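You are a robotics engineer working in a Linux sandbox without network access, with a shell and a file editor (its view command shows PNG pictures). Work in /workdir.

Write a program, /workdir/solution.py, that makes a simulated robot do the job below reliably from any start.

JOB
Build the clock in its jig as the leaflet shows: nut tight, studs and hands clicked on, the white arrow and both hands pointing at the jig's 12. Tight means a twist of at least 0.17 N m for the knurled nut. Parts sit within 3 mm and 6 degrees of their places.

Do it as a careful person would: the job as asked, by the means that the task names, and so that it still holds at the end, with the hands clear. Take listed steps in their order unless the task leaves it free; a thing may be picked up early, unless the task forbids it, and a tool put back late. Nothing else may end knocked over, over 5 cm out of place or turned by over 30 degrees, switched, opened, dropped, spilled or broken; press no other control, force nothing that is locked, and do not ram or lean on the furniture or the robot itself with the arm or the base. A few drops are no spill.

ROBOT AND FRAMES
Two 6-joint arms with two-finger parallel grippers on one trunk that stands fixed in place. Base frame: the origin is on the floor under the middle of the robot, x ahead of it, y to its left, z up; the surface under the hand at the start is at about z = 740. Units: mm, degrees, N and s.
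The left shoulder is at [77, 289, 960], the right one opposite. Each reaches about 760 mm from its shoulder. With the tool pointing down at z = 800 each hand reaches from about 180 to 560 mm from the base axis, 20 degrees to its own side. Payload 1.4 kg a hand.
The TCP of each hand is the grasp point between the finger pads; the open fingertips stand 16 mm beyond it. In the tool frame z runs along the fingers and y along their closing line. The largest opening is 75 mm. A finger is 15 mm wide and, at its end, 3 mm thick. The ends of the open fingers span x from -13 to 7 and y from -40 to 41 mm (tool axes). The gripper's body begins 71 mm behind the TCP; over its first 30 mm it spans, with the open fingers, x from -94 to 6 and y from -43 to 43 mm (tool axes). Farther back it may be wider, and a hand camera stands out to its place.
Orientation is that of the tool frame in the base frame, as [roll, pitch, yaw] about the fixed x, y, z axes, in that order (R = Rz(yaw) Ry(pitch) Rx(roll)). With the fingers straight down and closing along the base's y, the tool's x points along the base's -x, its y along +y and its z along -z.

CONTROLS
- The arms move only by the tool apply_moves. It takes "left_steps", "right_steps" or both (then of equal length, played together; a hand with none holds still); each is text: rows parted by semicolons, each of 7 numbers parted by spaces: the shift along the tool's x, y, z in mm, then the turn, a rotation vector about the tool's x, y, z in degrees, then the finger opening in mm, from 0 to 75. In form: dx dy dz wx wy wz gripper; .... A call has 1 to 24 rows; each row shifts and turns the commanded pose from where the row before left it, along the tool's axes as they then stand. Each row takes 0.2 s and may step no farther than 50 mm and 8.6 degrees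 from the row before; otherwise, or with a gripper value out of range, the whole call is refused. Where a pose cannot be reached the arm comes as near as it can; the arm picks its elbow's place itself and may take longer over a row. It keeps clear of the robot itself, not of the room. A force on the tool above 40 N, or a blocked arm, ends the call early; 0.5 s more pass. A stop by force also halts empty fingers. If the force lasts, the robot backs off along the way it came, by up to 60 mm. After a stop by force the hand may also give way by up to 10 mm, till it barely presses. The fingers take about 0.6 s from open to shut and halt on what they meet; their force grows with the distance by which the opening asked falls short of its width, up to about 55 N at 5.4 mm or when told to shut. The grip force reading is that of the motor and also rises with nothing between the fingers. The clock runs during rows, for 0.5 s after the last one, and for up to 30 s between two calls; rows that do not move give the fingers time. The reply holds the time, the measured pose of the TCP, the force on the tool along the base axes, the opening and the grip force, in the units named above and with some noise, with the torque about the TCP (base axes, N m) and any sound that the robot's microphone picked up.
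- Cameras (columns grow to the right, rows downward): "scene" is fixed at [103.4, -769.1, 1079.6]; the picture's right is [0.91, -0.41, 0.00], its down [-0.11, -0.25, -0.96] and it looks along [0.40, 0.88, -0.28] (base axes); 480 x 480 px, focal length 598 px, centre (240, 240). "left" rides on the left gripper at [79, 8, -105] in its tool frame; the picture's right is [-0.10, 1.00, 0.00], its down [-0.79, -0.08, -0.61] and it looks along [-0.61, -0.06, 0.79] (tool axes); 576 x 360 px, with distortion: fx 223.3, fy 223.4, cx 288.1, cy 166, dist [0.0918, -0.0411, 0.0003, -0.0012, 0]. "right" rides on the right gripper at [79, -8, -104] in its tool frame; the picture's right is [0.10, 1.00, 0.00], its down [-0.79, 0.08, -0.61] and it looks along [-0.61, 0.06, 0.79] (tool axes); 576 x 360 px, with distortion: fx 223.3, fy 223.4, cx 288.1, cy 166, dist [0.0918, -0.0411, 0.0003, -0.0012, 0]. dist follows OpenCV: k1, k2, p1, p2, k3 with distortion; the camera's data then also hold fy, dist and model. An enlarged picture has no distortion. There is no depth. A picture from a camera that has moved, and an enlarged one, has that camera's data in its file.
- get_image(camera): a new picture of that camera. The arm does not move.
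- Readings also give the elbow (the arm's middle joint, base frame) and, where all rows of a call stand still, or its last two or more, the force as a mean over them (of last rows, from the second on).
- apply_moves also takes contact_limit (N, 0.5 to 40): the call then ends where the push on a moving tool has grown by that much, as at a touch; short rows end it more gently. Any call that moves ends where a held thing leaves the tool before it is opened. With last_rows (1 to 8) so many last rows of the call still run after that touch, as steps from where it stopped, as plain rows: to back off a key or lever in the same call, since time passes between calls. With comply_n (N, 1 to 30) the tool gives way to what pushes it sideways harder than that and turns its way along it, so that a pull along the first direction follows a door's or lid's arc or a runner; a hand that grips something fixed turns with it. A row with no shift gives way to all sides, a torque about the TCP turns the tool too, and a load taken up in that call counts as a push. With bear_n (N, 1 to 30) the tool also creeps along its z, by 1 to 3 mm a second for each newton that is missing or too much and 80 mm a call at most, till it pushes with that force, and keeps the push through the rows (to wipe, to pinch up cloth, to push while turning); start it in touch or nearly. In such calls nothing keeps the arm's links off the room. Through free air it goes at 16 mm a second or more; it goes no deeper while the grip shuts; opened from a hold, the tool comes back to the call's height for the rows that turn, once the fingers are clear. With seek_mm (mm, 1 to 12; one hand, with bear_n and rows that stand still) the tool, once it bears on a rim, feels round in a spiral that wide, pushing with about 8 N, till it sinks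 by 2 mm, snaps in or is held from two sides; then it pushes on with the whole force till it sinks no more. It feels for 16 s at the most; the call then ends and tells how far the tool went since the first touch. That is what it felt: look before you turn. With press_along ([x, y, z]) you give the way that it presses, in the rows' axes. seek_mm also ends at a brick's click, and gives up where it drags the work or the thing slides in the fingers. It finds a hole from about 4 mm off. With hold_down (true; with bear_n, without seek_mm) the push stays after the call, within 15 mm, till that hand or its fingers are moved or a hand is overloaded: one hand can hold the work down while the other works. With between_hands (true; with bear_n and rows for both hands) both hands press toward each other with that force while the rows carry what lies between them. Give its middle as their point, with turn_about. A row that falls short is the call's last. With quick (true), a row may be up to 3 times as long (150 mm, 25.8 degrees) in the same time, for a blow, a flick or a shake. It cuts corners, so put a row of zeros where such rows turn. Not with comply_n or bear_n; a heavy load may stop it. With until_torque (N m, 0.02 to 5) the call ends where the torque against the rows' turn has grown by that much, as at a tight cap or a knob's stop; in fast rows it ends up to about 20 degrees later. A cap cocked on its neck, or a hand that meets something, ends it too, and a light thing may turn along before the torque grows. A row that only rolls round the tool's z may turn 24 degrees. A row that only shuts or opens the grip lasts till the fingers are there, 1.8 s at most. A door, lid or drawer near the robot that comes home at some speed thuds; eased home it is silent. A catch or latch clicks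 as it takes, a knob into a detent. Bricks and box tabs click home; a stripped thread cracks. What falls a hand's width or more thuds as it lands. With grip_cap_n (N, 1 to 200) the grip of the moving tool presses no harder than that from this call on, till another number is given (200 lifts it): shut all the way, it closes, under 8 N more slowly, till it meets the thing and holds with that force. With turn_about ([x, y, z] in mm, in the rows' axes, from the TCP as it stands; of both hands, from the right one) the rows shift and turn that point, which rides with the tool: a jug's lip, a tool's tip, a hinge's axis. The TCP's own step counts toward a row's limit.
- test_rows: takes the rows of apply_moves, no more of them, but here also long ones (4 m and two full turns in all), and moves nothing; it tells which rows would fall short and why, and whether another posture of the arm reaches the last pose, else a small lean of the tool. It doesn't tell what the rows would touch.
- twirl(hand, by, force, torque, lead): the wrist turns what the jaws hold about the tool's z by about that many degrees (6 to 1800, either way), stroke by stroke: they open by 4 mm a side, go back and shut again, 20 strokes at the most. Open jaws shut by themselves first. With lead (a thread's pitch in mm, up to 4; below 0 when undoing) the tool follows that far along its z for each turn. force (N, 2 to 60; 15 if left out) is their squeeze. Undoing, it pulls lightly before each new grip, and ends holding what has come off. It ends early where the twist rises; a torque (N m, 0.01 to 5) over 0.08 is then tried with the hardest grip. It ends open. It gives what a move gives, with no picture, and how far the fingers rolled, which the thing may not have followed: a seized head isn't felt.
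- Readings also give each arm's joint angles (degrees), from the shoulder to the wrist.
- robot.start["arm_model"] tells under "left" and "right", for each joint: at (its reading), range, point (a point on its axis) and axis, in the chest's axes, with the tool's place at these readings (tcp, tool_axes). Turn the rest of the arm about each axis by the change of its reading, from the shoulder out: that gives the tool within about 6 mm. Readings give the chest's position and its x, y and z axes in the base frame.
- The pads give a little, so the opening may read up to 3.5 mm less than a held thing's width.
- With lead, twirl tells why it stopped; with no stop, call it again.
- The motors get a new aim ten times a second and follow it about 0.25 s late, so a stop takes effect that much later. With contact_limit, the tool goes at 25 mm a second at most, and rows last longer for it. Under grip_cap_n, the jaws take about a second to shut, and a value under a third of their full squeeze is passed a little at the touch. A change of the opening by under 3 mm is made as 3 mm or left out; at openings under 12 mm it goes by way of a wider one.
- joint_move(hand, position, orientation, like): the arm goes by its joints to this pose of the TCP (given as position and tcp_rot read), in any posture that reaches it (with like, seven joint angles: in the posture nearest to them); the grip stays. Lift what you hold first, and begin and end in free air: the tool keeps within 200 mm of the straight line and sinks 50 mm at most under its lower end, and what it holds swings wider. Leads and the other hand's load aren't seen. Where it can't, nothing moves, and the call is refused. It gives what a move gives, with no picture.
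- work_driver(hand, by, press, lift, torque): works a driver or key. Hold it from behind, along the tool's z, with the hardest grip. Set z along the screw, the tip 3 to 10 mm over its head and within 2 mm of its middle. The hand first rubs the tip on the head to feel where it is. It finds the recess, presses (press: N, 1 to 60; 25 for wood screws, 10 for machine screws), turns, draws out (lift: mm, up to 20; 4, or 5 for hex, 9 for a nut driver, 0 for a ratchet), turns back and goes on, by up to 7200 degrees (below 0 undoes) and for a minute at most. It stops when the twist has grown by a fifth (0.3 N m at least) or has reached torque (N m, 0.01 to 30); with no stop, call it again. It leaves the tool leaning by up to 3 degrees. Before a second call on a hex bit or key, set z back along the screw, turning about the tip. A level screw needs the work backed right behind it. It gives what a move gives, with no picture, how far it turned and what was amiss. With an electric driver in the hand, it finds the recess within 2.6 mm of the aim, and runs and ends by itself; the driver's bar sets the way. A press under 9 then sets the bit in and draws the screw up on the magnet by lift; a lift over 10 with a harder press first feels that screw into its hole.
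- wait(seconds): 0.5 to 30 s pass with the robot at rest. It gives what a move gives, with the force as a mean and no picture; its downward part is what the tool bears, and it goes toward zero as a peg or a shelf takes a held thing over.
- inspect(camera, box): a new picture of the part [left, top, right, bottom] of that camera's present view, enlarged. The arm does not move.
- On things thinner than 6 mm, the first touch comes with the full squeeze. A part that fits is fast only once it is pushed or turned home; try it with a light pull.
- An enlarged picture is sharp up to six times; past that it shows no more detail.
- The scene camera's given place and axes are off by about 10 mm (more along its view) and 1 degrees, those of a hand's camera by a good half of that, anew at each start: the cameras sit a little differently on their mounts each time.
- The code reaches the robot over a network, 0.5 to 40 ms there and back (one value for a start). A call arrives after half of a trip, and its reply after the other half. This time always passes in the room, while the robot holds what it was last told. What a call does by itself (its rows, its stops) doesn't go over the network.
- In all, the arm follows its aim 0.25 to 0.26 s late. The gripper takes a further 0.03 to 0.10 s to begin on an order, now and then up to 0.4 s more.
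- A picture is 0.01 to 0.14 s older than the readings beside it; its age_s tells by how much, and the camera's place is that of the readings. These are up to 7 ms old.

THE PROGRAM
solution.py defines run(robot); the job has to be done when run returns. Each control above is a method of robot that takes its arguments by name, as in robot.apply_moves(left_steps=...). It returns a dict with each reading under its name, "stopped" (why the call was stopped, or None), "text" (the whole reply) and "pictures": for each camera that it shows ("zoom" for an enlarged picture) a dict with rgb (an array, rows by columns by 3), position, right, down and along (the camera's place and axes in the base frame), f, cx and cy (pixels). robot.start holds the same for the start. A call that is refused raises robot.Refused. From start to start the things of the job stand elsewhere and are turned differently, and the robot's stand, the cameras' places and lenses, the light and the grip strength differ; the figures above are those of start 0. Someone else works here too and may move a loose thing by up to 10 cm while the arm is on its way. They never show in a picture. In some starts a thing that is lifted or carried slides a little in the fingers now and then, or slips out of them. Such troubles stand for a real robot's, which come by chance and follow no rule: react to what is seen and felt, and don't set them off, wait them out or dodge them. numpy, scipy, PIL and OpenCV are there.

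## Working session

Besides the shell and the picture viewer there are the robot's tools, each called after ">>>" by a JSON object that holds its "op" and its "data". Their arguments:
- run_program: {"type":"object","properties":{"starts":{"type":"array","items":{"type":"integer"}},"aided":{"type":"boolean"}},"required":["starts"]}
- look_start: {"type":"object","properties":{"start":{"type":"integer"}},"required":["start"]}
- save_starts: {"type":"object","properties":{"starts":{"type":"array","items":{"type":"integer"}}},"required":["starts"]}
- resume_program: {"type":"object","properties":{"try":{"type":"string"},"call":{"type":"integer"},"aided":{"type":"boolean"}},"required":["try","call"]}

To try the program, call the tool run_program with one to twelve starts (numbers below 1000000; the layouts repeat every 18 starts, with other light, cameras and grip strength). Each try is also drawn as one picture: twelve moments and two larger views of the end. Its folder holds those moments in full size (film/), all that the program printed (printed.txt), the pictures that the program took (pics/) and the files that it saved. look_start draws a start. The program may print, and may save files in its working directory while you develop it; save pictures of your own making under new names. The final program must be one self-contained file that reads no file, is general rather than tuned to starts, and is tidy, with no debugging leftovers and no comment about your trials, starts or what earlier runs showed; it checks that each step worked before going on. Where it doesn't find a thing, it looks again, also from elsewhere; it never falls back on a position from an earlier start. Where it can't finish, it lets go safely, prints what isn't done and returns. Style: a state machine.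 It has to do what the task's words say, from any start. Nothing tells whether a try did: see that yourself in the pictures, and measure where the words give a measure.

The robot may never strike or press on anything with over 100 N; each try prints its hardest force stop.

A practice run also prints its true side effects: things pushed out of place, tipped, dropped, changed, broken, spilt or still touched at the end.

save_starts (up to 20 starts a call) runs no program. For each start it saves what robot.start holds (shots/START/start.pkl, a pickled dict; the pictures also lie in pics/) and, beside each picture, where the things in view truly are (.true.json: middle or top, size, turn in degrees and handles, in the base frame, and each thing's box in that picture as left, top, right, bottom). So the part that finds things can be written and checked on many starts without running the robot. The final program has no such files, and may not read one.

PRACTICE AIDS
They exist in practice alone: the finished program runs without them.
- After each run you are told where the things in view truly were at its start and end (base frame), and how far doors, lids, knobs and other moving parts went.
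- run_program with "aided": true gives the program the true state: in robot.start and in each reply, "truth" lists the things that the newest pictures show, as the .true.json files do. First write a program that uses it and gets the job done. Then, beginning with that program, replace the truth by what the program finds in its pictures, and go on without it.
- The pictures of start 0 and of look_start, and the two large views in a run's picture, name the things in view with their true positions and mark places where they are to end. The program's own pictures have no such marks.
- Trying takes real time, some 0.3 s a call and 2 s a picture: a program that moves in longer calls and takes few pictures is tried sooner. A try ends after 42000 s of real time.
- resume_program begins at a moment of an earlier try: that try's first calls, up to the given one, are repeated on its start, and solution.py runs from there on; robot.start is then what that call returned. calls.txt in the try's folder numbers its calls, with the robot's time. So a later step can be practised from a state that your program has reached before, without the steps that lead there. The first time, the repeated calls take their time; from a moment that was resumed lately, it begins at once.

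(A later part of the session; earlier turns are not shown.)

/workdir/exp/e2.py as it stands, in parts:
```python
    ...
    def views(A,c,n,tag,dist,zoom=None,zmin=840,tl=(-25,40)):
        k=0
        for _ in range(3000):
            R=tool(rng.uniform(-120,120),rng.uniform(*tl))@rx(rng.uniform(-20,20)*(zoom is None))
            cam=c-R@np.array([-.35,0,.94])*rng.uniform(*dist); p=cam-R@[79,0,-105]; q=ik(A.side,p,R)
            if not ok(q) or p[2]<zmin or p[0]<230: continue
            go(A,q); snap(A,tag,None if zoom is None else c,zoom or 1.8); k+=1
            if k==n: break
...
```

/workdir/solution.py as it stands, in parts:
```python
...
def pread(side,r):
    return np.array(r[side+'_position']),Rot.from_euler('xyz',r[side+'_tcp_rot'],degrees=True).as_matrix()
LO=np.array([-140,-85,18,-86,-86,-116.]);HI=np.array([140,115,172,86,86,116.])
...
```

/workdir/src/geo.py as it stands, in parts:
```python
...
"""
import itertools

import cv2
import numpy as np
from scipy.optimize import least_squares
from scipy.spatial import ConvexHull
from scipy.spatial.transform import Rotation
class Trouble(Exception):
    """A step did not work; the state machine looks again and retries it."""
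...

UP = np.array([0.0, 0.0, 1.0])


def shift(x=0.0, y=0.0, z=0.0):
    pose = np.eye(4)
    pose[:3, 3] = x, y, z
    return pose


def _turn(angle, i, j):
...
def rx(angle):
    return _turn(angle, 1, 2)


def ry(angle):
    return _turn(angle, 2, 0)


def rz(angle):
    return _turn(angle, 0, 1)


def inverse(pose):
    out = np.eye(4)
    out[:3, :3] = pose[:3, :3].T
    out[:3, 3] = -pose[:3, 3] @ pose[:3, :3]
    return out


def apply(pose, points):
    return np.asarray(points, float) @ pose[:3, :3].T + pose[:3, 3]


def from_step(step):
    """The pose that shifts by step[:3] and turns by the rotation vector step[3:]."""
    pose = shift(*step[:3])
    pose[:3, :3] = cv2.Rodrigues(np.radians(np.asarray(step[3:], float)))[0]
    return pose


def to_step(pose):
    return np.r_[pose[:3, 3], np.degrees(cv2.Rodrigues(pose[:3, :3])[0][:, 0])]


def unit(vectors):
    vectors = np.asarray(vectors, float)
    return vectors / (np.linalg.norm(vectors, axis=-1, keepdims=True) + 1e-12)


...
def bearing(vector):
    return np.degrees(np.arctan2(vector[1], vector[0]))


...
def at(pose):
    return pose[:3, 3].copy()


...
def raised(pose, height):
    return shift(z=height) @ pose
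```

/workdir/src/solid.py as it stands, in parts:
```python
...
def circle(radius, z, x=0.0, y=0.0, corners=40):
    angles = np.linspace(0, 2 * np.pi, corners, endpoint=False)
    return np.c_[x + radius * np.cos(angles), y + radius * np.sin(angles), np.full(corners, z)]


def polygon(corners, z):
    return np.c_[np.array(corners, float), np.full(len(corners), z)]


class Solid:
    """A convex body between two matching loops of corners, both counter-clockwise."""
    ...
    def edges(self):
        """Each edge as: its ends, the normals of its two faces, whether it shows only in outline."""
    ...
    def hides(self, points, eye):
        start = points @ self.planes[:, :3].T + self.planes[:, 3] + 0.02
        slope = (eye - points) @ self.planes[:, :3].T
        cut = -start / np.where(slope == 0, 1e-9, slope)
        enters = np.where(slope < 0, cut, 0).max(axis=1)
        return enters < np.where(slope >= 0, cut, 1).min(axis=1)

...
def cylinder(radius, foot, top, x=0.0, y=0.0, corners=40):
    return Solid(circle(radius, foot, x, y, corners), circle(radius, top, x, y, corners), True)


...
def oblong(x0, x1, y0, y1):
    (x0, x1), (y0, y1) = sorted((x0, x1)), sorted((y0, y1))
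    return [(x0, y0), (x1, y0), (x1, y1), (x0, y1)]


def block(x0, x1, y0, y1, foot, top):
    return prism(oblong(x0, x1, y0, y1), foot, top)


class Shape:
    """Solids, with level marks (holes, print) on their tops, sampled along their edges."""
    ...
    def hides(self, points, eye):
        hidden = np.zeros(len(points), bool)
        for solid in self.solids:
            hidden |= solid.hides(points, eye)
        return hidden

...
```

```bash
cd /workdir
cat > src/models.py <<'E'


# ---------------------------------------------------------------- the things of the job
# Each shape stands on z = 0; its x axis points at its 12, where it has one.

TABLE = 740.0
BOTH = (1, -1)

BOARD_TOP, RACK_TOP = 9.0, 17.0
RACK_HOLES = [shift(x, y, RACK_TOP) for x in (-44, 0, 44) for y in (-66, -22, 22, 66)]
TRAY = Shape(
    [block(-72, 228, -161, 98, 0, BOARD_TOP), block(-60, 60, -84, 84, BOARD_TOP, RACK_TOP)]
    + [block(x - 20, x + 20, -129, -115, BOARD_TOP, RACK_TOP) for x in (-27, 38)]
    + [block(92, 114, y - 11, y + 11, BOARD_TOP, RACK_TOP) for y in (-77, -130)],
    [apply(hole, circle(2.9, 0, corners=12)) for hole in RACK_HOLES], spacing=5)

PLATE_TOP, POST_TOP = 20.0, 40.0
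JIG = Shape(
    [block(-110, 130, -100, 100, 0, PLATE_TOP), block(108, 129.5, -14, 14, PLATE_TOP, 48),
     block(-37, -29, -37, 37, PLATE_TOP, 28)]
    + [block(29, 37, 12 * b, 37 * b, PLATE_TOP, 28) for b in BOTH]
    + [block(17 * a, 29 * a, 29 * b, 37 * b, PLATE_TOP, 28) for a in BOTH for b in BOTH]
    + [cylinder(9, PLATE_TOP, POST_TOP, 60.8 * a, 60.8 * b, 20) for a in BOTH for b in BOTH],
    spacing=4)

STAND_TOP, FACE_TOP = 39.0, 6.0
FACE_HOLES = [rz(-30 * hour) @ shift(84, 0, FACE_TOP) for hour in range(12)]
ARROW = polygon([(55, -9), (73.5, 0), (55, 9)], FACE_TOP)
FACE = Shape(
    [cylinder(100, 0, FACE_TOP, corners=96)],
    [ARROW, circle(4.35, FACE_TOP, corners=20), circle(7, FACE_TOP, corners=24)]
    + [apply(hole, circle(r, 0, corners=12)) for hole in FACE_HOLES for r in (2.75, 4.3)], spacing=4)


def finger(side, gap, sections):
    """One finger in the tool frame, from its sections: z, least x, inner y, outer y."""
    loops = [polygon(oblong(x, 7, side * (gap / 2 + inner), side * (gap / 2 + outer)), z)
             for z, x, inner, outer in sections]
    return [Solid(lower, upper) for upper, lower in zip(loops, loops[1:])]


FINGER = [(16, -4, 0, 3), (-2, -19, 0.9, 6.5), (-13, -33, 1.5, 8.6), (-32, -58, 2.5, 20),
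          (-46, -95, 3, 30), (-71, -95, 3, 30)]
HOUSING = [block(-94, 6, -43, 43, -101, -71), cylinder(34, -200, -101, -44, corners=12),
           block(72, 104, -24, 24, -132, -100)]


@functools.lru_cache(maxsize=None)
def gripper(gap):
    return Shape(finger(1, gap, FINGER) + finger(-1, gap, FINGER) + HOUSING, spacing=8)
E
cat > src/vision.py <<'E'


# ---------------------------------------------------------------- pictures

def camera_pose(picture):
    pose = shift(*picture['position'])
    axes = np.c_[picture['right'], picture['down'], picture['along']]
    pose[:3, :3] = Rotation.from_matrix(axes).as_matrix()
    return pose


class View:
    """An enlarged picture of a hand camera, with the place that it was taken from."""

    BINS = 8

    def __init__(self, arm, picture):
        self.arm, self.joints = arm, arm.joints
        self.eye, self.tool = arm.camera(), arm.pose()
        self.focal, self.centre = picture['f'], np.array([picture['cx'], picture['cy']]) - 0.5
        lab = cv2.cvtColor(picture['rgb'].astype(np.float32) / 255, cv2.COLOR_RGB2Lab)
        self.lab = cv2.GaussianBlur(lab, (0, 0), 0.9)
        self.size = np.array(lab.shape[1::-1])
        steps = self.lab[::4, 2::4] - self.lab[::4, :-2:4]
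        self.grain = 1.0 + 1.5 * np.median(np.linalg.norm(steps, axis=2))
        self.clear = np.pad(np.ones(self.size[::-1] - 6, np.uint8), 3)

    def cover(self, shape, pose, margin):
        """Marks the pixels that this shape hides."""
        for solid in shape.solids:
            corners = apply(pose, solid.corners)
            if self.depth(corners).min() > 15:
                hull = cv2.convexHull(self.project(corners).round().astype(np.int32))
                cv2.fillConvexPoly(self.clear, hull, 0)
                cv2.polylines(self.clear, [hull], True, 0, 2 * round(margin) + 1)

    def depth(self, points):
        return (points - at(self.eye)) @ self.eye[:3, 2]

    def scale(self, point):
        """Pixels for each mm at this point."""
        return self.focal / max(self.depth(point), 10)

    def project(self, points):
        local = (points - at(self.eye)) @ self.eye[:3, :3]
        return local[..., :2] / np.maximum(local[..., 2:], 1) * self.focal + self.centre

    def ground(self, pixels, height):
        """Where the rays of these pixels meet the level plane at this height."""
        flat = (np.asarray(pixels, float) - self.centre) / self.focal
        rays = flat @ self.eye[:3, :2].T + self.eye[:3, 2]
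        return at(self.eye) + rays * (height - self.eye[2, 3]) / np.minimum(rays[..., 2:], -1e-3)

    def index(self, pixels):
        whole = np.clip(np.round(pixels), 0, self.size - 1).astype(int)
        return whole[..., 1], whole[..., 0]

    def shows(self, points):
        return self.clear[self.index(self.project(points))] > 0

    def contour(self, points, along):
        """The pixels of these edge points, and the edges' normals in the picture."""
        pixels = self.project(points)
        return pixels, unit(self.project(points + 0.1 * along) - pixels)[..., ::-1] * [1, -1]

    def outline(self, shape, pose):
        points, along = shape.outline(apply(inverse(pose), at(self.eye)))
        return apply(pose, points), along @ pose[:3, :3].T

    def nearest_edges(self, pixels, normals, reach):
        """How far along each normal the likeliest edge lies, and how plain it is (0 to 1)."""
        offsets = np.arange(-round(reach) - 1, round(reach) + 1.1, 0.5)
        spots = (pixels[:, None] + offsets[:, None] * normals[:, None]).astype(np.float32)
        colours = cv2.remap(self.lab, spots[..., 0], spots[..., 1], cv2.INTER_CUBIC,
                            borderMode=cv2.BORDER_REPLICATE)
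        slope = np.linalg.norm(colours[:, 2:] - colours[:, :-2], axis=2)
        before, here, after, offsets = slope[:, :-2], slope[:, 1:-1], slope[:, 2:], offsets[2:-2]
        peaks = (here >= before) & (here > after) & (self.clear[self.index(spots[:, 2:-2])] > 0)
        merit = peaks * here / (here + 2 * self.grain) * np.exp(-(offsets / reach) ** 2)
        best = np.arange(len(pixels)), merit.argmax(axis=1)
        before, here, after = before[best], here[best], after[best]
        fine = 0.25 * np.clip((before - after) / (before - 2 * here + after - 1e-9), -1, 1)
        return offsets[best[1]] + fine, peaks[best] * here ** 2 / (here ** 2 + self.grain ** 2)

    def edge_maps(self, slack):
        """For each direction of the normal: how plain an edge lies within slack pixels."""
        dx, dy = (cv2.Sobel(self.lab, -1, *order, scale=1 / 8) for order in ((1, 0), (0, 1)))
        xx, xy, yy = (np.einsum('ijk,ijk->ij', a, b) for a, b in ((dx, dx), (dx, dy), (dy, dy)))
        power = xx + yy + 1e-6
        plain = self.clear * power / (power + np.float32(1.5 * self.grain) ** 2)
        width = 2 * round(slack) + 1
        maps = []
        for angle in np.arange(self.BINS, dtype=np.float32) * np.pi / self.BINS:
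            c, s = np.cos(angle), np.sin(angle)
            share = (c * c * xx + 2 * c * s * xy + s * s * yy) / power
            spread = cv2.dilate(plain * np.maximum(4 * share - 3, 0), np.ones((width, width)))
            maps.append(cv2.blur(spread, (width, width)))
        return np.where(self.clear > 0, maps, 0.3)


Match = collections.namedtuple('Match', 'score pose seen information')


def scan(view, guesses, radius, step, keep=3, axes=np.eye(3)):
    """Slides each (shape, pose) over a disc; returns the few that lie best on the picture's edges."""
    line = np.arange(-round(radius / step), round(radius / step) + 1) * step
    shifts = np.array([(x, y) for x in line for y in line if np.hypot(x, y) <= radius + step / 2])
    shifts = shifts @ axes[:3, :2].T
    maps = view.edge_maps(0.6 * step * view.scale(at(guesses[0][1])))
    found = []
    for shape, pose in guesses:
        points, along = view.outline(shape, pose)
        some = np.linspace(0, len(points) - 1, min(len(points), 90)).astype(int)
        pixels, normals = view.contour(points[some] + shifts[:, None], along[some])
        bins = np.round(np.arctan2(normals[..., 1], normals[..., 0]) * view.BINS / np.pi).astype(int)
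        scores = maps[(bins % view.BINS, *view.index(pixels))].mean(axis=1)
        for _ in range(keep):
            best = scores.argmax()
            found.append((scores[best], shape, shift(*shifts[best]) @ pose))
            scores = scores * (np.linalg.norm(shifts - shifts[best], axis=1) > 2.5 * step)
    return [entry[1:] for entry in sorted(found, key=lambda entry: -entry[0])[:keep]]


def fit(views, shape, guess, spread, reaches=(6, 4, 3, 2, 2), axes=np.eye(4)):
    """Draws the shape's outline onto the edges in the views.

    spread: how far the guess may be off, as shifts along and turns about the given axes.
    """
    frame = axes.copy()
    frame[:3, 3] = at(guess)
    seat, step, prior = inverse(frame) @ guess, np.zeros(6), np.diag(1 / np.square(spread))
    outlines = [shape.outline(apply(inverse(guess), at(view.eye))) for view in views]
    for reach in reaches:
        pose = frame @ from_step(step) @ seat
        information, pull, support = np.zeros((6, 6)), -prior @ step, []
        for view, (points, along) in zip(views, outlines):
            points = apply(pose, points)
            shown = view.shows(points)
            if not shown.any():
                continue
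            points = points[shown]
            pixels, normals = view.contour(points, along[shown] @ pose[:3, :3].T)
            offsets, plain = view.nearest_edges(pixels, normals, reach)
            inward = -((pixels - view.centre) * normals).sum(axis=1)
            rates = np.c_[view.focal * normals, inward] @ view.eye[:3, :3].T / view.depth(points)[:, None]
            turns = np.radians(np.cross(points - at(pose), rates))
            rates = np.c_[rates @ frame[:3, :3], turns @ frame[:3, :3]]
            weights = plain / (1 + (2.5 * offsets / reach) ** 2) ** 2 / reach ** 2
            information += rates.T @ (rates * weights[:, None])
            pull += rates.T @ (offsets * weights)
            support += list(plain * np.exp(-(offsets / 1.5) ** 2))
        step += np.linalg.solve(information + prior, pull)
    seen = len(support) / max(1, sum(len(points) for points, _ in outlines))
    return Match(sum(support) / (len(support) + 3), frame @ from_step(step) @ seat, seen, information)


def best_of(matches):
    return max(matches, key=lambda match: match.score * min(1.0, 0.4 + match.seen))
E
cat > src/arm.py <<'E'


# ---------------------------------------------------------------- arms

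JOINT_RANGE = np.array([[-140, -80, 20, -86, -86, -116], [140, 112, 170, 86, 86, 116]], float)
STIFFNESS = np.radians([80, 80, 80, 15, 10, 10])            # N m for each degree off the aim
FRICTION = np.array([0.3, 0.9, 0.5, 0.75, 0.5, 0.5])        # degrees by which a joint trails its aim
DITHER = np.array([0.7, 1.2, -0.9, 1.6, 1.4, 1.4])          # a swing that frees each joint
FLEX = np.array([0, 0.04, 0.08, 0.3, 0.6, 0])               # degrees of sag for each N m
PLAY = np.array([0, 0, 0, 0.12, 0.07, 0])
TOOL = shift(44, 0, 166.3)
# How far a reading may be off: joint offsets, the camera's mount, the shift and lean of the foot.
ERROR_SPREAD = np.array([1, 1, 1, 3, 3, 3, 5, 5, 5, 0.6, 0.6, 0.6, 8, 8, 8, 0.6, 1])
OPEN = 75.0


def links(joints):
    """The frames of the six joints and of the tool, from the arm's foot."""
    a, b, c, d, e, f = joints
    steps = [rz(a), shift(20) @ ry(b), shift(z=264) @ ry(c), shift(-60, 0, 245) @ ry(d),
             shift(z=74) @ rx(e), rz(f), TOOL]
    return np.array(list(itertools.accumulate(steps, np.matmul)))


def joint_axes(frames):
    return frames[range(6), :3, [2, 1, 1, 1, 0, 2]]


def joints_for(tool):
    """The joints that bring the tool to this pose, or as near as the stretched arm gets."""
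    wrist = apply(tool, -at(TOOL))
    swing = bearing(wrist)
    turned = rz(-swing) @ tool
    pitch = np.degrees(np.arctan2(turned[0, 2], turned[2, 2])) % 360
    rest = ry(-pitch) @ turned
    ahead = np.hypot(*wrist[:2]) - 20 - 74 * np.sin(np.radians(pitch))
    above = wrist[2] - 74 * np.cos(np.radians(pitch))
    upper, fore = 264, np.hypot(60, 245)
    bend = np.arccos(np.clip((ahead ** 2 + above ** 2 - upper ** 2 - fore ** 2) / (2 * upper * fore), -1, 1))
    shoulder = bearing([above, ahead]) - bearing([upper + fore * np.cos(bend), fore * np.sin(bend)])
    elbow = np.degrees(bend) + bearing([245, 60])
    return np.array([swing, shoulder, elbow, pitch - shoulder - elbow,
                     bearing([rest[2, 2], -rest[1, 2]]), bearing([rest[0, 0], -rest[0, 1]])])


def sag(joints):
    """How far the arm's own weight bends each joint beyond its motor."""
    frames = links(joints)
    places = frames[:, :3, 3]
    masses = np.array([0, 1.4, 1.0, 0.45, 1.1, 0])[:, None]
    middles = (places[:-1] + places[1:]) / 2
    middles[3:5] = places[3:5] + [[50], [70]] * frames[3:5, :3, 2]
    beyond = np.cumsum(np.c_[masses * middles, masses][::-1], axis=0)[::-1]
    levers, axes = beyond[:, :3] - beyond[:, 3:] * places[:6], joint_axes(frames)
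    torques = 9.81e-3 * (levers[:, 0] * axes[:, 1] - levers[:, 1] * axes[:, 0])
    return FLEX * torques + PLAY * np.tanh(torques / 0.05)


def room(joints):
    """Degrees left to the nearest end of a joint."""
    return min((joints - JOINT_RANGE[0]).min(), (JOINT_RANGE[1] - joints).min())


class Arm:
    """One arm: its readings, the aim of its motors, and the errors found in its readings."""

    def __init__(self, robot, side):
        self.robot, self.side = robot, side
        self.outward = 1 if side == 'left' else -1
        self.foot = shift(60, 300 * self.outward, 960)
        self.errors = np.zeros(len(ERROR_SPREAD))
        self.take(robot.start)
        self.aim, self.opening = self.joints, OPEN
        self.lens = robot.start['pictures'][side]
        self.mount = inverse(self.as_read(self.joints)) @ camera_pose(self.lens)

    def take(self, reply):
        pose = shift(*reply[self.side + '_position'])
        pose[:3, :3] = Rotation.from_euler('xyz', reply[self.side + '_tcp_rot'], degrees=True).as_matrix()
        self.joints = joints_for(inverse(self.foot) @ pose)
        self.gap = reply[self.side + '_finger_gap']
        self.force = np.array(reply.get(self.side + '_mean force', reply[self.side + '_wrist_force']))
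        self.torque = np.array(reply[self.side + '_wrist_torque'])
        self.text = reply.get('text', '')

    def as_read(self, joints):
        return self.foot @ links(joints)[-1]

    def true_foot(self):
        return self.foot @ from_step([*self.errors[12:], 0])

    def true_mount(self):
        return self.mount @ from_step(self.errors[6:12])

    def pose(self, joints=None):
        """Where the tool truly is at these readings."""
        joints = self.joints if joints is None else joints
        return self.true_foot() @ links(joints + self.errors[:6] + sag(joints))[-1]

    def camera(self, joints=None):
        return self.pose(joints) @ self.true_mount()

    def solve(self, pose, rough=False):
        """The readings at which the tool truly has this pose."""
        joints = joints_for(inverse(self.true_foot()) @ pose) - self.errors[:6]
        return joints if rough else joints - sag(joints)

    def look(self, point=None, width=None, masked=True):
        """A picture of about that many mm round the point; without a point, the whole view."""
        size = np.array(self.lens['rgb'].shape[1::-1], float)
        middle = half = size / 2
        if point is not None:
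            local = apply(inverse(self.camera()), point)
            flat = local[:2] / max(local[2], 10)
            square = min(flat @ flat, 1.5)
            flat *= 1 + self.lens['dist'][0] * square + self.lens['dist'][1] * square ** 2
            half = size / 2 * np.clip(self.lens['f'] * width / max(local[2], 10) / size[1], 1 / 6, 1)
            middle = np.clip(self.lens['f'] * flat + [self.lens['cx'], self.lens['cy']], half, size - half)
        box = [round(float(edge)) for edge in (*(middle - half), *(middle + half))]
        picture = self.robot.inspect(camera=self.side, box=box)['pictures']['zoom']
        self.joints = joints_for(inverse(self.foot) @ camera_pose(picture) @ inverse(self.mount))
        view = View(self, picture)
        if masked:
            view.cover(gripper(round(self.gap)), view.tool, 2 + view.focal / 300)
        return view

    def rows(self, path):
        """The rows that take the aim through these joints."""
        rows, start = [], self.aim
        for end in path:
            for count in itertools.count(1 + int(np.abs(end - start).max() / 8)):
                poses = [self.as_read(joints) for joints in np.linspace(start, end, count + 1)]
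                steps = np.array([to_step(inverse(a) @ b) for a, b in zip(poses, poses[1:])])
                if (np.linalg.norm(steps.reshape(-1, 2, 3), axis=2) < [40, 8]).all():
                    break
            rows += [' '.join(f'{value:.4f}' for value in (*step, self.opening)) for step in steps]
            start = end
        return rows

    def send(self, path, **options):
        rows = self.rows(path)
        for first in range(0, len(rows), 24):
            steps = {self.side + '_steps': '; '.join(rows[first:first + 24])}
            reply = self.robot.apply_moves(**steps, **options)
            self.take(reply)
            if reply['stopped']:
                self.anchor()
                raise Trouble(f"the {self.side} arm was stopped: {reply['stopped']}")
        self.aim = np.array(path[-1])

    def anchor(self):
        """Sets the aim of the motors to where the arm is, so that it is known again."""
        self.aim = self.joints
        pose = self.as_read(self.aim)
        angles = Rotation.from_matrix(pose[:3, :3]).as_euler('xyz', degrees=True)
        try:
            self.take(self.robot.joint_move(hand=self.side, position=at(pose).tolist(), orientation=angles.tolist()))
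        except self.robot.Refused:
            pass

    def dither(self, joints, size=1.0, swings=8):
        """Fading swings that leave each joint in the middle of its friction."""
        return [joints + DITHER * size * (-1) ** i * (1 - i / swings) for i in range(swings + 1)]

    def set_opening(self, opening, **options):
        self.opening = float(np.clip(opening, 0, OPEN))
        self.send([self.aim] * 2, **options)

    def travel(self, pose, floor):
        """Goes to the pose; on the way no part of the gripper is below the floor."""
        goal = self.solve(pose)
        corners = gripper(OPEN).corners
        path = []
        for joints in np.linspace(self.aim, goal, 2 + int(np.abs(goal - self.aim).max() / 5)):
            between = self.pose(joints)
            short = floor - apply(between, corners)[:, 2].min()
            path.append(self.solve(raised(between, short)) if short > 0 else joints)
        self.send(list(np.clip(path, *JOINT_RANGE)) + [goal, goal])
E
cat > src/calib.py <<'E'


# ---------------------------------------------------------------- calibration

Sighting = collections.namedtuple('Sighting', 'arm joints name seen weight')


def pointing(heading, tilt):
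    """The tool's axes: fingers down, then swung by the tilt toward the heading; the camera behind."""
    return rz(heading) @ ry(180 - tilt)


class Calibration:
    """Finds the errors of both arms, and the places of the landmarks, from pictures of them."""

    def __init__(self, arms):
        self.arms, self.places, self.sightings = arms, {}, []

    def add(self, view, name, match):
        """A sighting of a landmark, or of the fingers if it has no name."""
        lever = np.eye(6)
        lever[:3, 3:] = np.radians(np.cross(np.eye(3), at(match.pose) - at(view.eye))).T
        wobble = np.diag(np.square([0.3] * 3 + [0.1] * 3)) * (1 if name else 0.01)
        doubt = np.linalg.inv(match.information + 1e-4 * np.eye(6)) + lever @ wobble @ lever.T
        weight = np.linalg.cholesky(np.linalg.inv(doubt)).T @ np.kron(np.eye(2), match.pose[:3, :3])
        self.sightings.append(Sighting(view.arm, view.joints, name, inverse(view.eye) @ match.pose, weight))

    def misfit(self, sighting):
        arm = sighting.arm
        place = inverse(arm.pose(sighting.joints)) @ self.places[sighting.name] if sighting.name else np.eye(4)
        return sighting.weight @ to_step(inverse(arm.true_mount() @ sighting.seen) @ place)

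    def solve(self):
        places, split = dict(self.places), len(self.arms) * len(ERROR_SPREAD)

        def residuals(values):
            for arm, errors in zip(self.arms, np.split(values[:split], len(self.arms))):
                arm.errors = errors.copy()
            for name, (x, y, yaw) in zip(places, values[split:].reshape(-1, 3)):
                self.places[name] = places[name] @ shift(x, y) @ rz(yaw)
            return np.concatenate([arm.errors / ERROR_SPREAD for arm in self.arms]
                                  + [self.misfit(sighting) for sighting in self.sightings])

        values = np.concatenate([arm.errors for arm in self.arms] + [np.zeros(3 * len(places))])
        now = residuals(values)
        rates = np.array([residuals(values + step) - now for step in 0.01 * np.eye(len(values))]).T / 0.01
        trust = np.ones(len(now))
        for _ in range(8):
            values = values - np.linalg.lstsq(rates * trust[:, None], now * trust, rcond=None)[0]
            now = residuals(values)
            trust[split:] = np.repeat((1 + np.square(now[split:]).reshape(-1, 6).sum(axis=1) / 30) ** -0.5, 6)
E
python3 - <<'E'
import re
s=open('/workdir/src/geo.py').read()
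s=s.replace("import itertools\n","import collections\nimport functools\nimport itertools\nimport math\n").replace("from scipy.optimize import least_squares\n","")
s=s.replace("""    pose = np.eye(4)
    pose[:3, 3] = x, y, z""","""    pose = SAME.copy()
    pose[:3, 3] = x, y, z""").replace("""    pose = np.eye(4)
    angle = np.radians(angle)
    pose[i, i] = pose[j, j] = np.cos(angle)
    pose[j, i] = np.sin(angle)
""","""    pose = SAME.copy()
    pose[i, i] = pose[j, j] = math.cos(math.radians(angle))
    pose[j, i] = math.sin(math.radians(angle))
""").replace("UP = np.array([0.0, 0.0, 1.0])\n","UP = np.array([0.0, 0.0, 1.0])\nSAME = np.eye(4)\n").replace("    out = np.eye(4)\n","    out = SAME.copy()\n")
open('/workdir/src/geo.py','w').write(s)
E
cat > exp/e6.py <<'E'

import pickle
def run(robot):
    cv2.setNumThreads(1)
    rng=np.random.default_rng(0); log=[]
    T={t['name']:t for t in robot.start['truth']}
    arms=[Arm(robot,s) for s in('left','right')]
    real=robot.inspect; last={}
    def snap(A,tag,point=None,width=None):
        init=View.__init__
        def spy(self,arm,picture): init(self,arm,picture); last['p']=picture
        View.__init__=spy; A.look(point,width); View.__init__=init
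        log.append(dict(side=A.side,tag=tag,pic=last['p'],gap=A.gap,joints=A.joints))
    for A in arms:
        A.anchor(); A.travel(shift(250,450*A.outward,980)@pointing(30*A.outward,0),900)
    for A in arms[::-1]:
        A.travel(shift(330,330*A.outward,870)@pointing(0,0),850)
        for g in (75,45,20):
            A.set_opening(g); snap(A,'fingers',apply(A.pose(),[7,0,0]),g/1.6+32)
        A.set_opening(75)
        for tag,p in ((('tray',(470,-110)),) if A.side=='right' else (('jig',(510,190)),('face',(460,520)))):
            for x in (0,-60,-120):
                P=shift(p[0]+x,p[1],990)@pointing(bearing(np.array(p)-at(A.foot)[:2]),10)
                if room(A.solve(P))>0: break
            A.travel(P,900); snap(A,'first '+tag)
        for t in robot.get_image(camera='scene')['truth']+robot.get_image(camera=A.side)['truth']: T[t['name']]=t
        for tag,n in ((('tray',7),('jig',3)) if A.side=='right' else (('face',4),('jig',6),('tray',3))):
            c=np.array(T['rubber gasket']['centre'])+[20,100,-10] if tag=='tray' else np.array(T['clock jig' if tag=='jig' else 'poured clock face']['centre'])
            k=0
            for _ in range(5000):
                R=pointing(rng.uniform(-150,150),rng.uniform(-20,40))@rx(rng.uniform(-15,15))
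                P=shift(*c)@R@shift(*(np.array([.42,0,-.91])*rng.uniform(250,370)-at(A.mount)))
                if room(A.solve(P))<3 or apply(P,gripper(75).corners)[:,2].min()<840 or P[0,3]<230 or apply(P,gripper(75).corners)[:,0].max()>T['rubber gasket']['centre'][0]+250: continue
                A.travel(P,850); snap(A,tag,c,260); k+=1
                if k==n: break
        A.travel(shift(250,450*A.outward,980)@pointing(30*A.outward,0),900)
    pickle.dump((robot.start,T,log),open('log.pkl','wb'))
E
cat src/{geo,solid,models,vision,arm,calib}.py exp/e6.py > solution.py
```

```text
(no output)
```

>>> {"op": "run_program", "data": {"starts": [20,21,24,27,31,32,34,35], "aided": true}}

```text
start 20: the program ran to its end; ended at 140 s after 84 calls; force stops 0; side effects: none; picture: runs/010_start20/film.png
truly, at the start (base frame, mm): clock jig middle [618.0, 190.0, 764.0], turned -90.0 degrees; clock movement middle [643.0, -68.0, 777.0], turned 95.0 degrees; rubber gasket middle [501.0, -222.0, 759.0], turned -89.0 degrees; poured clock face middle [565.0, 448.0, 782.0], turned -63.0 degrees; brass washer middle [436.0, -224.0, 758.0], turned -89.0 degrees; knurled nut middle [618.0, -127.0, 754.0], turned -92.0 degrees; quarter stud middle [384.0, 54.0, 748.0], turned 173.0 degrees; hour stud middle [460.0, -79.0, 759.0], turned -89.0 degrees; hour stud middle [541.0, -120.0, 755.0], turned -26.0 degrees; quarter stud middle [376.0, -180.0, 748.0], turned 94.0 degrees; hour stud middle [577.0, 53.0, 746.0], turned 90.0 degrees; hour stud middle [378.0, -85.0, 746.0], turned 168.0 degrees; quarter stud middle [461.0, -123.0, 759.0], turned -89.0 degrees; hour stud middle [506.0, -166.0, 759.0], turned -89.0 degrees; hour stud middle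 [532.0, 40.0, 746.0], turned 98.0 degrees; quarter stud middle [504.0, -78.0, 759.0], turned -89.0 degrees
truly, at the end (base frame, mm): clock jig middle [618.0, 190.0, 764.0], turned -90.0 degrees; clock movement middle [643.0, -68.0, 777.0], turned 95.0 degrees; rubber gasket middle [501.0, -222.0, 759.0], turned -89.0 degrees; poured clock face middle [565.0, 448.0, 782.0], turned -63.0 degrees; brass washer middle [436.0, -224.0, 758.0], turned -89.0 degrees; knurled nut middle [618.0, -127.0, 754.0], turned -92.0 degrees; quarter stud middle [384.0, 54.0, 748.0], turned 173.0 degrees; hour stud middle [460.0, -79.0, 759.0], turned -89.0 degrees; hour stud middle [541.0, -120.0, 755.0], turned -26.0 degrees; quarter stud middle [376.0, -180.0, 748.0], turned 94.0 degrees; hour stud middle [577.0, 53.0, 746.0], turned 90.0 degrees; hour stud middle [378.0, -85.0, 746.0], turned 168.0 degrees; quarter stud middle [461.0, -123.0, 759.0], turned -89.0 degrees; hour stud middle [506.0, -166.0, 759.0], turned -89.0 degrees; hour stud middle [532.0, 40.0, 746.0], turned 98.0 degrees; quarter stud middle [504.0, -78.0, 759.0], turned -89.0 degrees

start 21: the program ran to its end; ended at 160 s after 86 calls; force stops 0; side effects: none; picture: runs/010_start21/film.png
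truly, at the start (base frame, mm): clock jig middle [502.0, 118.0, 764.0], turned 83.0 degrees; clock movement middle [532.0, -77.0, 775.0], turned -104.0 degrees; rubber gasket middle [403.0, -310.0, 759.0], turned -90.0 degrees; poured clock face middle [452.0, 440.0, 782.0], turned -78.0 degrees; brass washer middle [338.0, -310.0, 758.0], turned -90.0 degrees; knurled nut middle [558.0, -238.0, 754.0], turned 44.0 degrees; quarter stud middle [267.0, -135.0, 748.0], turned 123.0 degrees; hour stud middle [365.0, -166.0, 759.0], turned -90.0 degrees; hour stud middle [462.0, -220.0, 755.0], turned 136.0 degrees; quarter stud middle [263.0, -262.0, 748.0], turned 178.0 degrees; hour stud middle [399.0, -19.0, 746.0], turned -95.0 degrees; hour stud middle [321.0, -166.0, 759.0], turned -90.0 degrees; quarter stud middle [365.0, -210.0, 759.0], turned -90.0 degrees; hour stud middle [438.0, -264.0, 755.0], turned 23.0 degrees; hour stud middle [330.0, 42.0, 746.0], turned -173.0 degrees; quarter stud middle [435.0, -161.0, 757.0], turned -175.0 degrees
truly, at the end (base frame, mm): clock jig middle [502.0, 118.0, 764.0], turned 83.0 degrees; clock movement middle [532.0, -77.0, 775.0], turned -104.0 degrees; rubber gasket middle [403.0, -310.0, 759.0], turned -90.0 degrees; poured clock face middle [452.0, 440.0, 782.0], turned -78.0 degrees; brass washer middle [338.0, -310.0, 758.0], turned -90.0 degrees; knurled nut middle [558.0, -238.0, 754.0], turned 44.0 degrees; quarter stud middle [267.0, -135.0, 748.0], turned 123.0 degrees; hour stud middle [365.0, -166.0, 759.0], turned -90.0 degrees; hour stud middle [462.0, -220.0, 755.0], turned 136.0 degrees; quarter stud middle [263.0, -262.0, 748.0], turned 178.0 degrees; hour stud middle [399.0, -19.0, 746.0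], turned -95.0 degrees; hour stud middle [321.0, -166.0, 759.0], turned -90.0 degrees; quarter stud middle [365.0, -210.0, 759.0], turned -90.0 degrees; hour stud middle [438.0, -264.0, 755.0], turned 23.0 degrees; hour stud middle [330.0, 42.0, 746.0], turned -173.0 degrees; quarter stud middle [435.0, -161.0, 757.0], turned -175.0 degrees

start 24: the program ran to its end; ended at 142 s after 85 calls; force stops 0; side effects: none; picture: runs/010_start24/film.png
truly, at the start (base frame, mm): clock jig middle [544.0, 144.0, 764.0], turned -92.0 degrees; clock movement middle [594.0, -334.0, 768.0], turned 103.0 degrees; rubber gasket middle [415.0, -212.0, 759.0], turned -89.0 degrees; poured clock face middle [437.0, 550.0, 782.0], turned -55.0 degrees; brass washer middle [350.0, -213.0, 758.0], turned -89.0 degrees; knurled nut middle [515.0, -126.0, 754.0], turned 57.0 degrees; quarter stud middle [294.0, 81.0, 748.0], turned 30.0 degrees; hour stud middle [375.0, -69.0, 759.0], turned -89.0 degrees; hour stud middle [420.0, -112.0, 759.0], turned -89.0 degrees; quarter stud middle [333.0, -157.0, 759.0], turned -89.0 degrees; hour stud middle [468.0, -35.0, 755.0], turned 56.0 degrees; hour stud middle [276.0, -53.0, 746.0], turned 41.0 degrees; quarter stud middle [376.0, -113.0, 759.0], turned -89.0 degrees; hour stud middle [421.0, -156.0, 759.0], turned -89.0 degrees; hour stud middle [375.0, -25.0, 759.0], turned -89.0 degrees; quarter stud middle [419.0, -68.0, 759.0], turned -89.0 degrees
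truly, at the end (base frame, mm): clock jig middle [544.0, 144.0, 764.0], turned -92.0 degrees; clock movement middle [594.0, -334.0, 768.0], turned 103.0 degrees; rubber gasket middle [415.0, -212.0, 759.0], turned -89.0 degrees; poured clock face middle [437.0, 550.0, 782.0], turned -55.0 degrees; brass washer middle [350.0, -213.0, 758.0], turned -89.0 degrees; knurled nut middle [515.0, -126.0, 754.0], turned 57.0 degrees; hour stud middle [375.0, -69.0, 759.0], turned -89.0 degrees; hour stud middle [420.0, -112.0, 759.0], turned -89.0 degrees; quarter stud middle [333.0, -157.0, 759.0], turned -89.0 degrees; hour stud middle [468.0, -35.0, 755.0], turned 56.0 degrees; hour stud middle [276.0, -53.0, 746.0], turned 41.0 degrees; quarter stud middle [376.0, -113.0, 759.0], turned -89.0 degrees; hour stud middle [421.0, -156.0, 759.0], turned -89.0 degrees; hour stud middle [375.0, -25.0, 759.0], turned -89.0 degrees; quarter stud middle [419.0, -68.0, 759.0], turned -89.0 degrees; hour stud middle [269.0, -126.0, 746.0], turned 2.0 degrees

start 27: the program ran to its end; ended at 147 s after 85 calls; force stops 0; side effects: none; picture: runs/010_start27/film.png
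truly, at the start (base frame, mm): clock jig middle [525.0, 245.0, 764.0], turned -54.0 degrees; clock movement middle [662.0, -6.0, 774.0], turned 99.0 degrees; rubber gasket middle [453.0, -160.0, 759.0], turned -90.0 degrees; poured clock face middle [515.0, 573.0, 782.0], turned -66.0 degrees; brass washer middle [388.0, -160.0, 758.0], turned -90.0 degrees; knurled nut middle [573.0, -56.0, 754.0], turned -42.0 degrees; quarter stud middle [322.0, 50.0, 748.0], turned 104.0 degrees; hour stud middle [415.0, -16.0, 759.0], turned -90.0 degrees; hour stud middle [504.0, -66.0, 755.0], turned 178.0 degrees; quarter stud middle [311.0, -87.0, 748.0], turned -147.0 degrees; hour stud middle [334.0, -1.0, 746.0], turned -148.0 degrees; quarter stud middle [415.0, -60.0, 759.0], turned -90.0 degrees; hour stud middle [459.0, -104.0, 759.0], turned -90.0 degrees; hour stud middle [430.0, 73.0, 746.0], turned -58.0 degrees; quarter stud middle [508.0, -24.0, 757.0], turned -134.0 degrees; hour stud middle [371.0, -60.0, 759.0], turned -90.0 degrees
truly, at the end (base frame, mm): clock jig middle [525.0, 245.0, 764.0], turned -54.0 degrees; clock movement middle [662.0, -6.0, 774.0], turned 99.0 degrees; rubber gasket middle [453.0, -160.0, 759.0], turned -90.0 degrees; poured clock face middle [515.0, 573.0, 782.0], turned -66.0 degrees; brass washer middle [388.0, -160.0, 758.0], turned -90.0 degrees; knurled nut middle [573.0, -56.0, 754.0], turned -42.0 degrees; quarter stud middle [322.0, 50.0, 748.0], turned 104.0 degrees; hour stud middle [415.0, -16.0, 759.0], turned -90.0 degrees; hour stud middle [504.0, -66.0, 755.0], turned 178.0 degrees; quarter stud middle [311.0, -87.0, 748.0], turned -147.0 degrees; hour stud middle [509.0, 75.0, 746.0], turned -61.0 degrees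; hour stud middle [334.0, -1.0, 746.0], turned -148.0 degrees; quarter stud middle [415.0, -60.0, 759.0], turned -90.0 degrees; hour stud middle [459.0, -104.0, 759.0], turned -90.0 degrees; hour stud middle [430.0, 73.0, 746.0], turned -58.0 degrees; quarter stud middle [508.0, -24.0, 757.0], turned -134.0 degrees

start 31: the program ran to its end; ended at 159 s after 87 calls; force stops 0; side effects: none; picture: runs/010_start31/film.png
truly, at the start (base frame, mm): clock jig middle [419.0, 174.0, 764.0], turned 176.0 degrees; clock movement middle [411.0, -9.0, 773.0], turned -158.0 degrees; rubber gasket middle [303.0, -260.0, 759.0], turned -90.0 degrees; poured clock face middle [359.0, 504.0, 782.0], turned -75.0 degrees; brass washer middle [238.0, -260.0, 758.0], turned -90.0 degrees; knurled nut middle [426.0, -143.0, 754.0], turned 20.0 degrees; quarter stud middle [173.0, -74.0, 748.0], turned 154.0 degrees; hour stud middle [265.0, -116.0, 759.0], turned -90.0 degrees; hour stud middle [360.0, -162.0, 755.0], turned -13.0 degrees; quarter stud middle [167.0, -232.0, 748.0], turned 111.0 degrees; hour stud middle [315.0, -2.0, 746.0], turned -114.0 degrees; hour stud middle [221.0, -116.0, 759.0], turned -90.0 degrees; quarter stud middle [265.0, -160.0, 759.0], turned -90.0 degrees; hour stud middle [309.0, -204.0, 759.0], turned -90.0 degrees; hour stud middle [235.0, 65.0, 746.0], turned 4.0 degrees; quarter stud middle [333.0, -112.0, 757.0], turned 80.0 degrees
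truly, at the end (base frame, mm): clock jig middle [419.0, 174.0, 764.0], turned 176.0 degrees; clock movement middle [411.0, -9.0, 773.0], turned -158.0 degrees; rubber gasket middle [303.0, -260.0, 759.0], turned -90.0 degrees; poured clock face middle [359.0, 504.0, 782.0], turned -75.0 degrees; brass washer middle [238.0, -260.0, 758.0], turned -90.0 degrees; knurled nut middle [426.0, -143.0, 754.0], turned 20.0 degrees; quarter stud middle [173.0, -74.0, 748.0], turned 154.0 degrees; hour stud middle [265.0, -116.0, 759.0], turned -90.0 degrees; hour stud middle [360.0, -162.0, 755.0], turned -13.0 degrees; quarter stud middle [167.0, -232.0, 748.0], turned 111.0 degrees; hour stud middle [315.0, -2.0, 746.0], turned -114.0 degrees; hour stud middle [221.0, -116.0, 759.0], turned -90.0 degrees; quarter stud middle [265.0, -160.0, 759.0], turned -90.0 degrees; hour stud middle [309.0, -204.0, 759.0], turned -90.0 degrees; hour stud middle [235.0, 65.0, 746.0], turned 4.0 degrees; quarter stud middle [333.0, -112.0, 757.0], turned 80.0 degrees

start 32: the program ran to its end; ended at 152 s after 88 calls; force stops 0; side effects: none; picture: runs/010_start32/film.png
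truly, at the start (base frame, mm): clock jig middle [517.0, 330.0, 764.0], turned 179.0 degrees; clock movement middle [645.0, 43.0, 777.0], turned -175.0 degrees; rubber gasket middle [450.0, -117.0, 759.0], turned -92.0 degrees; poured clock face middle [506.0, 617.0, 782.0], turned -70.0 degrees; brass washer middle [385.0, -114.0, 758.0], turned -92.0 degrees; knurled nut middle [582.0, -7.0, 754.0], turned -107.0 degrees; quarter stud middle [356.0, 127.0, 748.0], turned 5.0 degrees; hour stud middle [418.0, 29.0, 759.0], turned -92.0 degrees; hour stud middle [490.0, -33.0, 755.0], turned -39.0 degrees; quarter stud middle [311.0, -65.0, 748.0], turned 23.0 degrees; hour stud middle [486.0, 143.0, 746.0], turned -137.0 degrees; hour stud middle [313.0, 166.0, 746.0], turned -155.0 degrees; quarter stud middle [416.0, -15.0, 759.0], turned -92.0 degrees; hour stud middle [458.0, -61.0, 759.0], turned -92.0 degrees; hour stud middle [378.0, 221.0, 746.0], turned 72.0 degrees; quarter stud middle [492.0, 21.0, 757.0], turned 53.0 degrees
truly, at the end (base frame, mm): clock jig middle [517.0, 330.0, 764.0], turned 179.0 degrees; clock movement middle [645.0, 43.0, 777.0], turned -175.0 degrees; rubber gasket middle [450.0, -117.0, 759.0], turned -92.0 degrees; poured clock face middle [506.0, 617.0, 782.0], turned -70.0 degrees; brass washer middle [385.0, -114.0, 758.0], turned -92.0 degrees; knurled nut middle [582.0, -7.0, 754.0], turned -107.0 degrees; quarter stud middle [356.0, 127.0, 748.0], turned 5.0 degrees; hour stud middle [418.0, 29.0, 759.0], turned -92.0 degrees; hour stud middle [490.0, -33.0, 755.0], turned -39.0 degrees; quarter stud middle [311.0, -65.0, 748.0], turned 23.0 degrees; hour stud middle [486.0, 143.0, 746.0], turned -137.0 degrees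; hour stud middle [313.0, 166.0, 746.0], turned -155.0 degrees; quarter stud middle [416.0, -15.0, 759.0], turned -92.0 degrees; hour stud middle [458.0, -61.0, 759.0], turned -92.0 degrees; hour stud middle [378.0, 221.0, 746.0], turned 72.0 degrees; quarter stud middle [492.0, 21.0, 757.0], turned 53.0 degrees

start 34: the program ran to its end; ended at 140 s after 83 calls; force stops 0; side effects: none; picture: runs/010_start34/film.png
truly, at the start (base frame, mm): clock jig middle [471.0, 57.0, 764.0], turned 180.0 degrees; clock movement middle [358.0, -423.0, 768.0], turned -74.0 degrees; rubber gasket middle [403.0, -310.0, 759.0], turned -90.0 degrees; poured clock face middle [456.0, 415.0, 782.0], turned -55.0 degrees; brass washer middle [338.0, -310.0, 758.0], turned -90.0 degrees; knurled nut middle [573.0, -209.0, 754.0], turned 103.0 degrees; quarter stud middle [306.0, -41.0, 748.0], turned -27.0 degrees; hour stud middle [365.0, -166.0, 759.0], turned -90.0 degrees; hour stud middle [409.0, -210.0, 759.0], turned -90.0 degrees; quarter stud middle [264.0, -233.0, 748.0], turned -67.0 degrees; hour stud middle [434.0, -91.0, 755.0], turned 141.0 degrees; hour stud middle [278.0, -122.0, 746.0], turned 166.0 degrees; quarter stud middle [365.0, -210.0, 759.0], turned -90.0 degrees; hour stud middle [409.0, -254.0, 759.0], turned -90.0 degrees; hour stud middle [316.0, 116.0, 746.0], turned -145.0 degrees; quarter stud middle [409.0, -166.0, 759.0], turned -90.0 degrees
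truly, at the end (base frame, mm): clock jig middle [471.0, 57.0, 764.0], turned 180.0 degrees; clock movement middle [358.0, -423.0, 768.0], turned -74.0 degrees; rubber gasket middle [403.0, -310.0, 759.0], turned -90.0 degrees; poured clock face middle [456.0, 415.0, 782.0], turned -55.0 degrees; brass washer middle [338.0, -310.0, 758.0], turned -90.0 degrees; knurled nut middle [573.0, -209.0, 754.0], turned 103.0 degrees; quarter stud middle [306.0, -41.0, 748.0], turned -27.0 degrees; hour stud middle [365.0, -166.0, 759.0], turned -90.0 degrees; hour stud middle [409.0, -210.0, 759.0], turned -90.0 degrees; quarter stud middle [264.0, -233.0, 748.0], turned -67.0 degrees; hour stud middle [434.0, -91.0, 755.0], turned 141.0 degrees; hour stud middle [278.0, -122.0, 746.0], turned 166.0 degrees; quarter stud middle [365.0, -210.0, 759.0], turned -90.0 degrees; hour stud middle [409.0, -254.0, 759.0], turned -90.0 degrees; hour stud middle [316.0, 116.0, 746.0], turned -145.0 degrees; quarter stud middle [409.0, -166.0, 759.0], turned -90.0 degrees

start 35: the program ran to its end; ended at 152 s after 84 calls; force stops 0; side effects: none; picture: runs/010_start35/film.png
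truly, at the start (base frame, mm): clock jig middle [568.0, 190.0, 764.0], turned -90.0 degrees; clock movement middle [378.0, 159.0, 768.0], turned 141.0 degrees; rubber gasket middle [453.0, -210.0, 759.0], turned -90.0 degrees; poured clock face middle [524.0, 526.0, 782.0], turned -44.0 degrees; brass washer middle [388.0, -210.0, 758.0], turned -90.0 degrees; knurled nut middle [633.0, -100.0, 754.0], turned 20.0 degrees; quarter stud middle [310.0, -45.0, 748.0], turned 167.0 degrees; hour stud middle [415.0, -66.0, 759.0], turned -90.0 degrees; hour stud middle [459.0, -110.0, 759.0], turned -90.0 degrees; quarter stud middle [330.0, -159.0, 748.0], turned 97.0 degrees; hour stud middle [480.0, 50.0, 746.0], turned -120.0 degrees; hour stud middle [371.0, -66.0, 759.0], turned -90.0 degrees; quarter stud middle [415.0, -110.0, 759.0], turned -90.0 degrees; hour stud middle [485.0, -155.0, 757.0], turned -90.0 degrees; hour stud middle [436.0, 51.0, 746.0], turned 96.0 degrees; quarter stud middle [495.0, -70.0, 757.0], turned 4.0 degrees
truly, at the end (base frame, mm): clock jig middle [568.0, 190.0, 764.0], turned -90.0 degrees; clock movement middle [378.0, 159.0, 768.0], turned 141.0 degrees; rubber gasket middle [453.0, -210.0, 759.0], turned -90.0 degrees; poured clock face middle [524.0, 526.0, 782.0], turned -44.0 degrees; brass washer middle [388.0, -210.0, 758.0], turned -90.0 degrees; knurled nut middle [633.0, -100.0, 754.0], turned 20.0 degrees; quarter stud middle [310.0, -45.0, 748.0], turned 167.0 degrees; hour stud middle [415.0, -66.0, 759.0], turned -90.0 degrees; hour stud middle [459.0, -110.0, 759.0], turned -90.0 degrees; quarter stud middle [330.0, -159.0, 748.0], turned 97.0 degrees; hour stud middle [480.0, 50.0, 746.0], turned -120.0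 degrees; hour stud middle [371.0, -66.0, 759.0], turned -90.0 degrees; quarter stud middle [415.0, -110.0, 759.0], turned -90.0 degrees; hour stud middle [485.0, -155.0, 757.0], turned -90.0 degrees; hour stud middle [436.0, 51.0, 746.0], turned 96.0 degrees; quarter stud middle [495.0, -70.0, 757.0], turned 4.0 degrees
```

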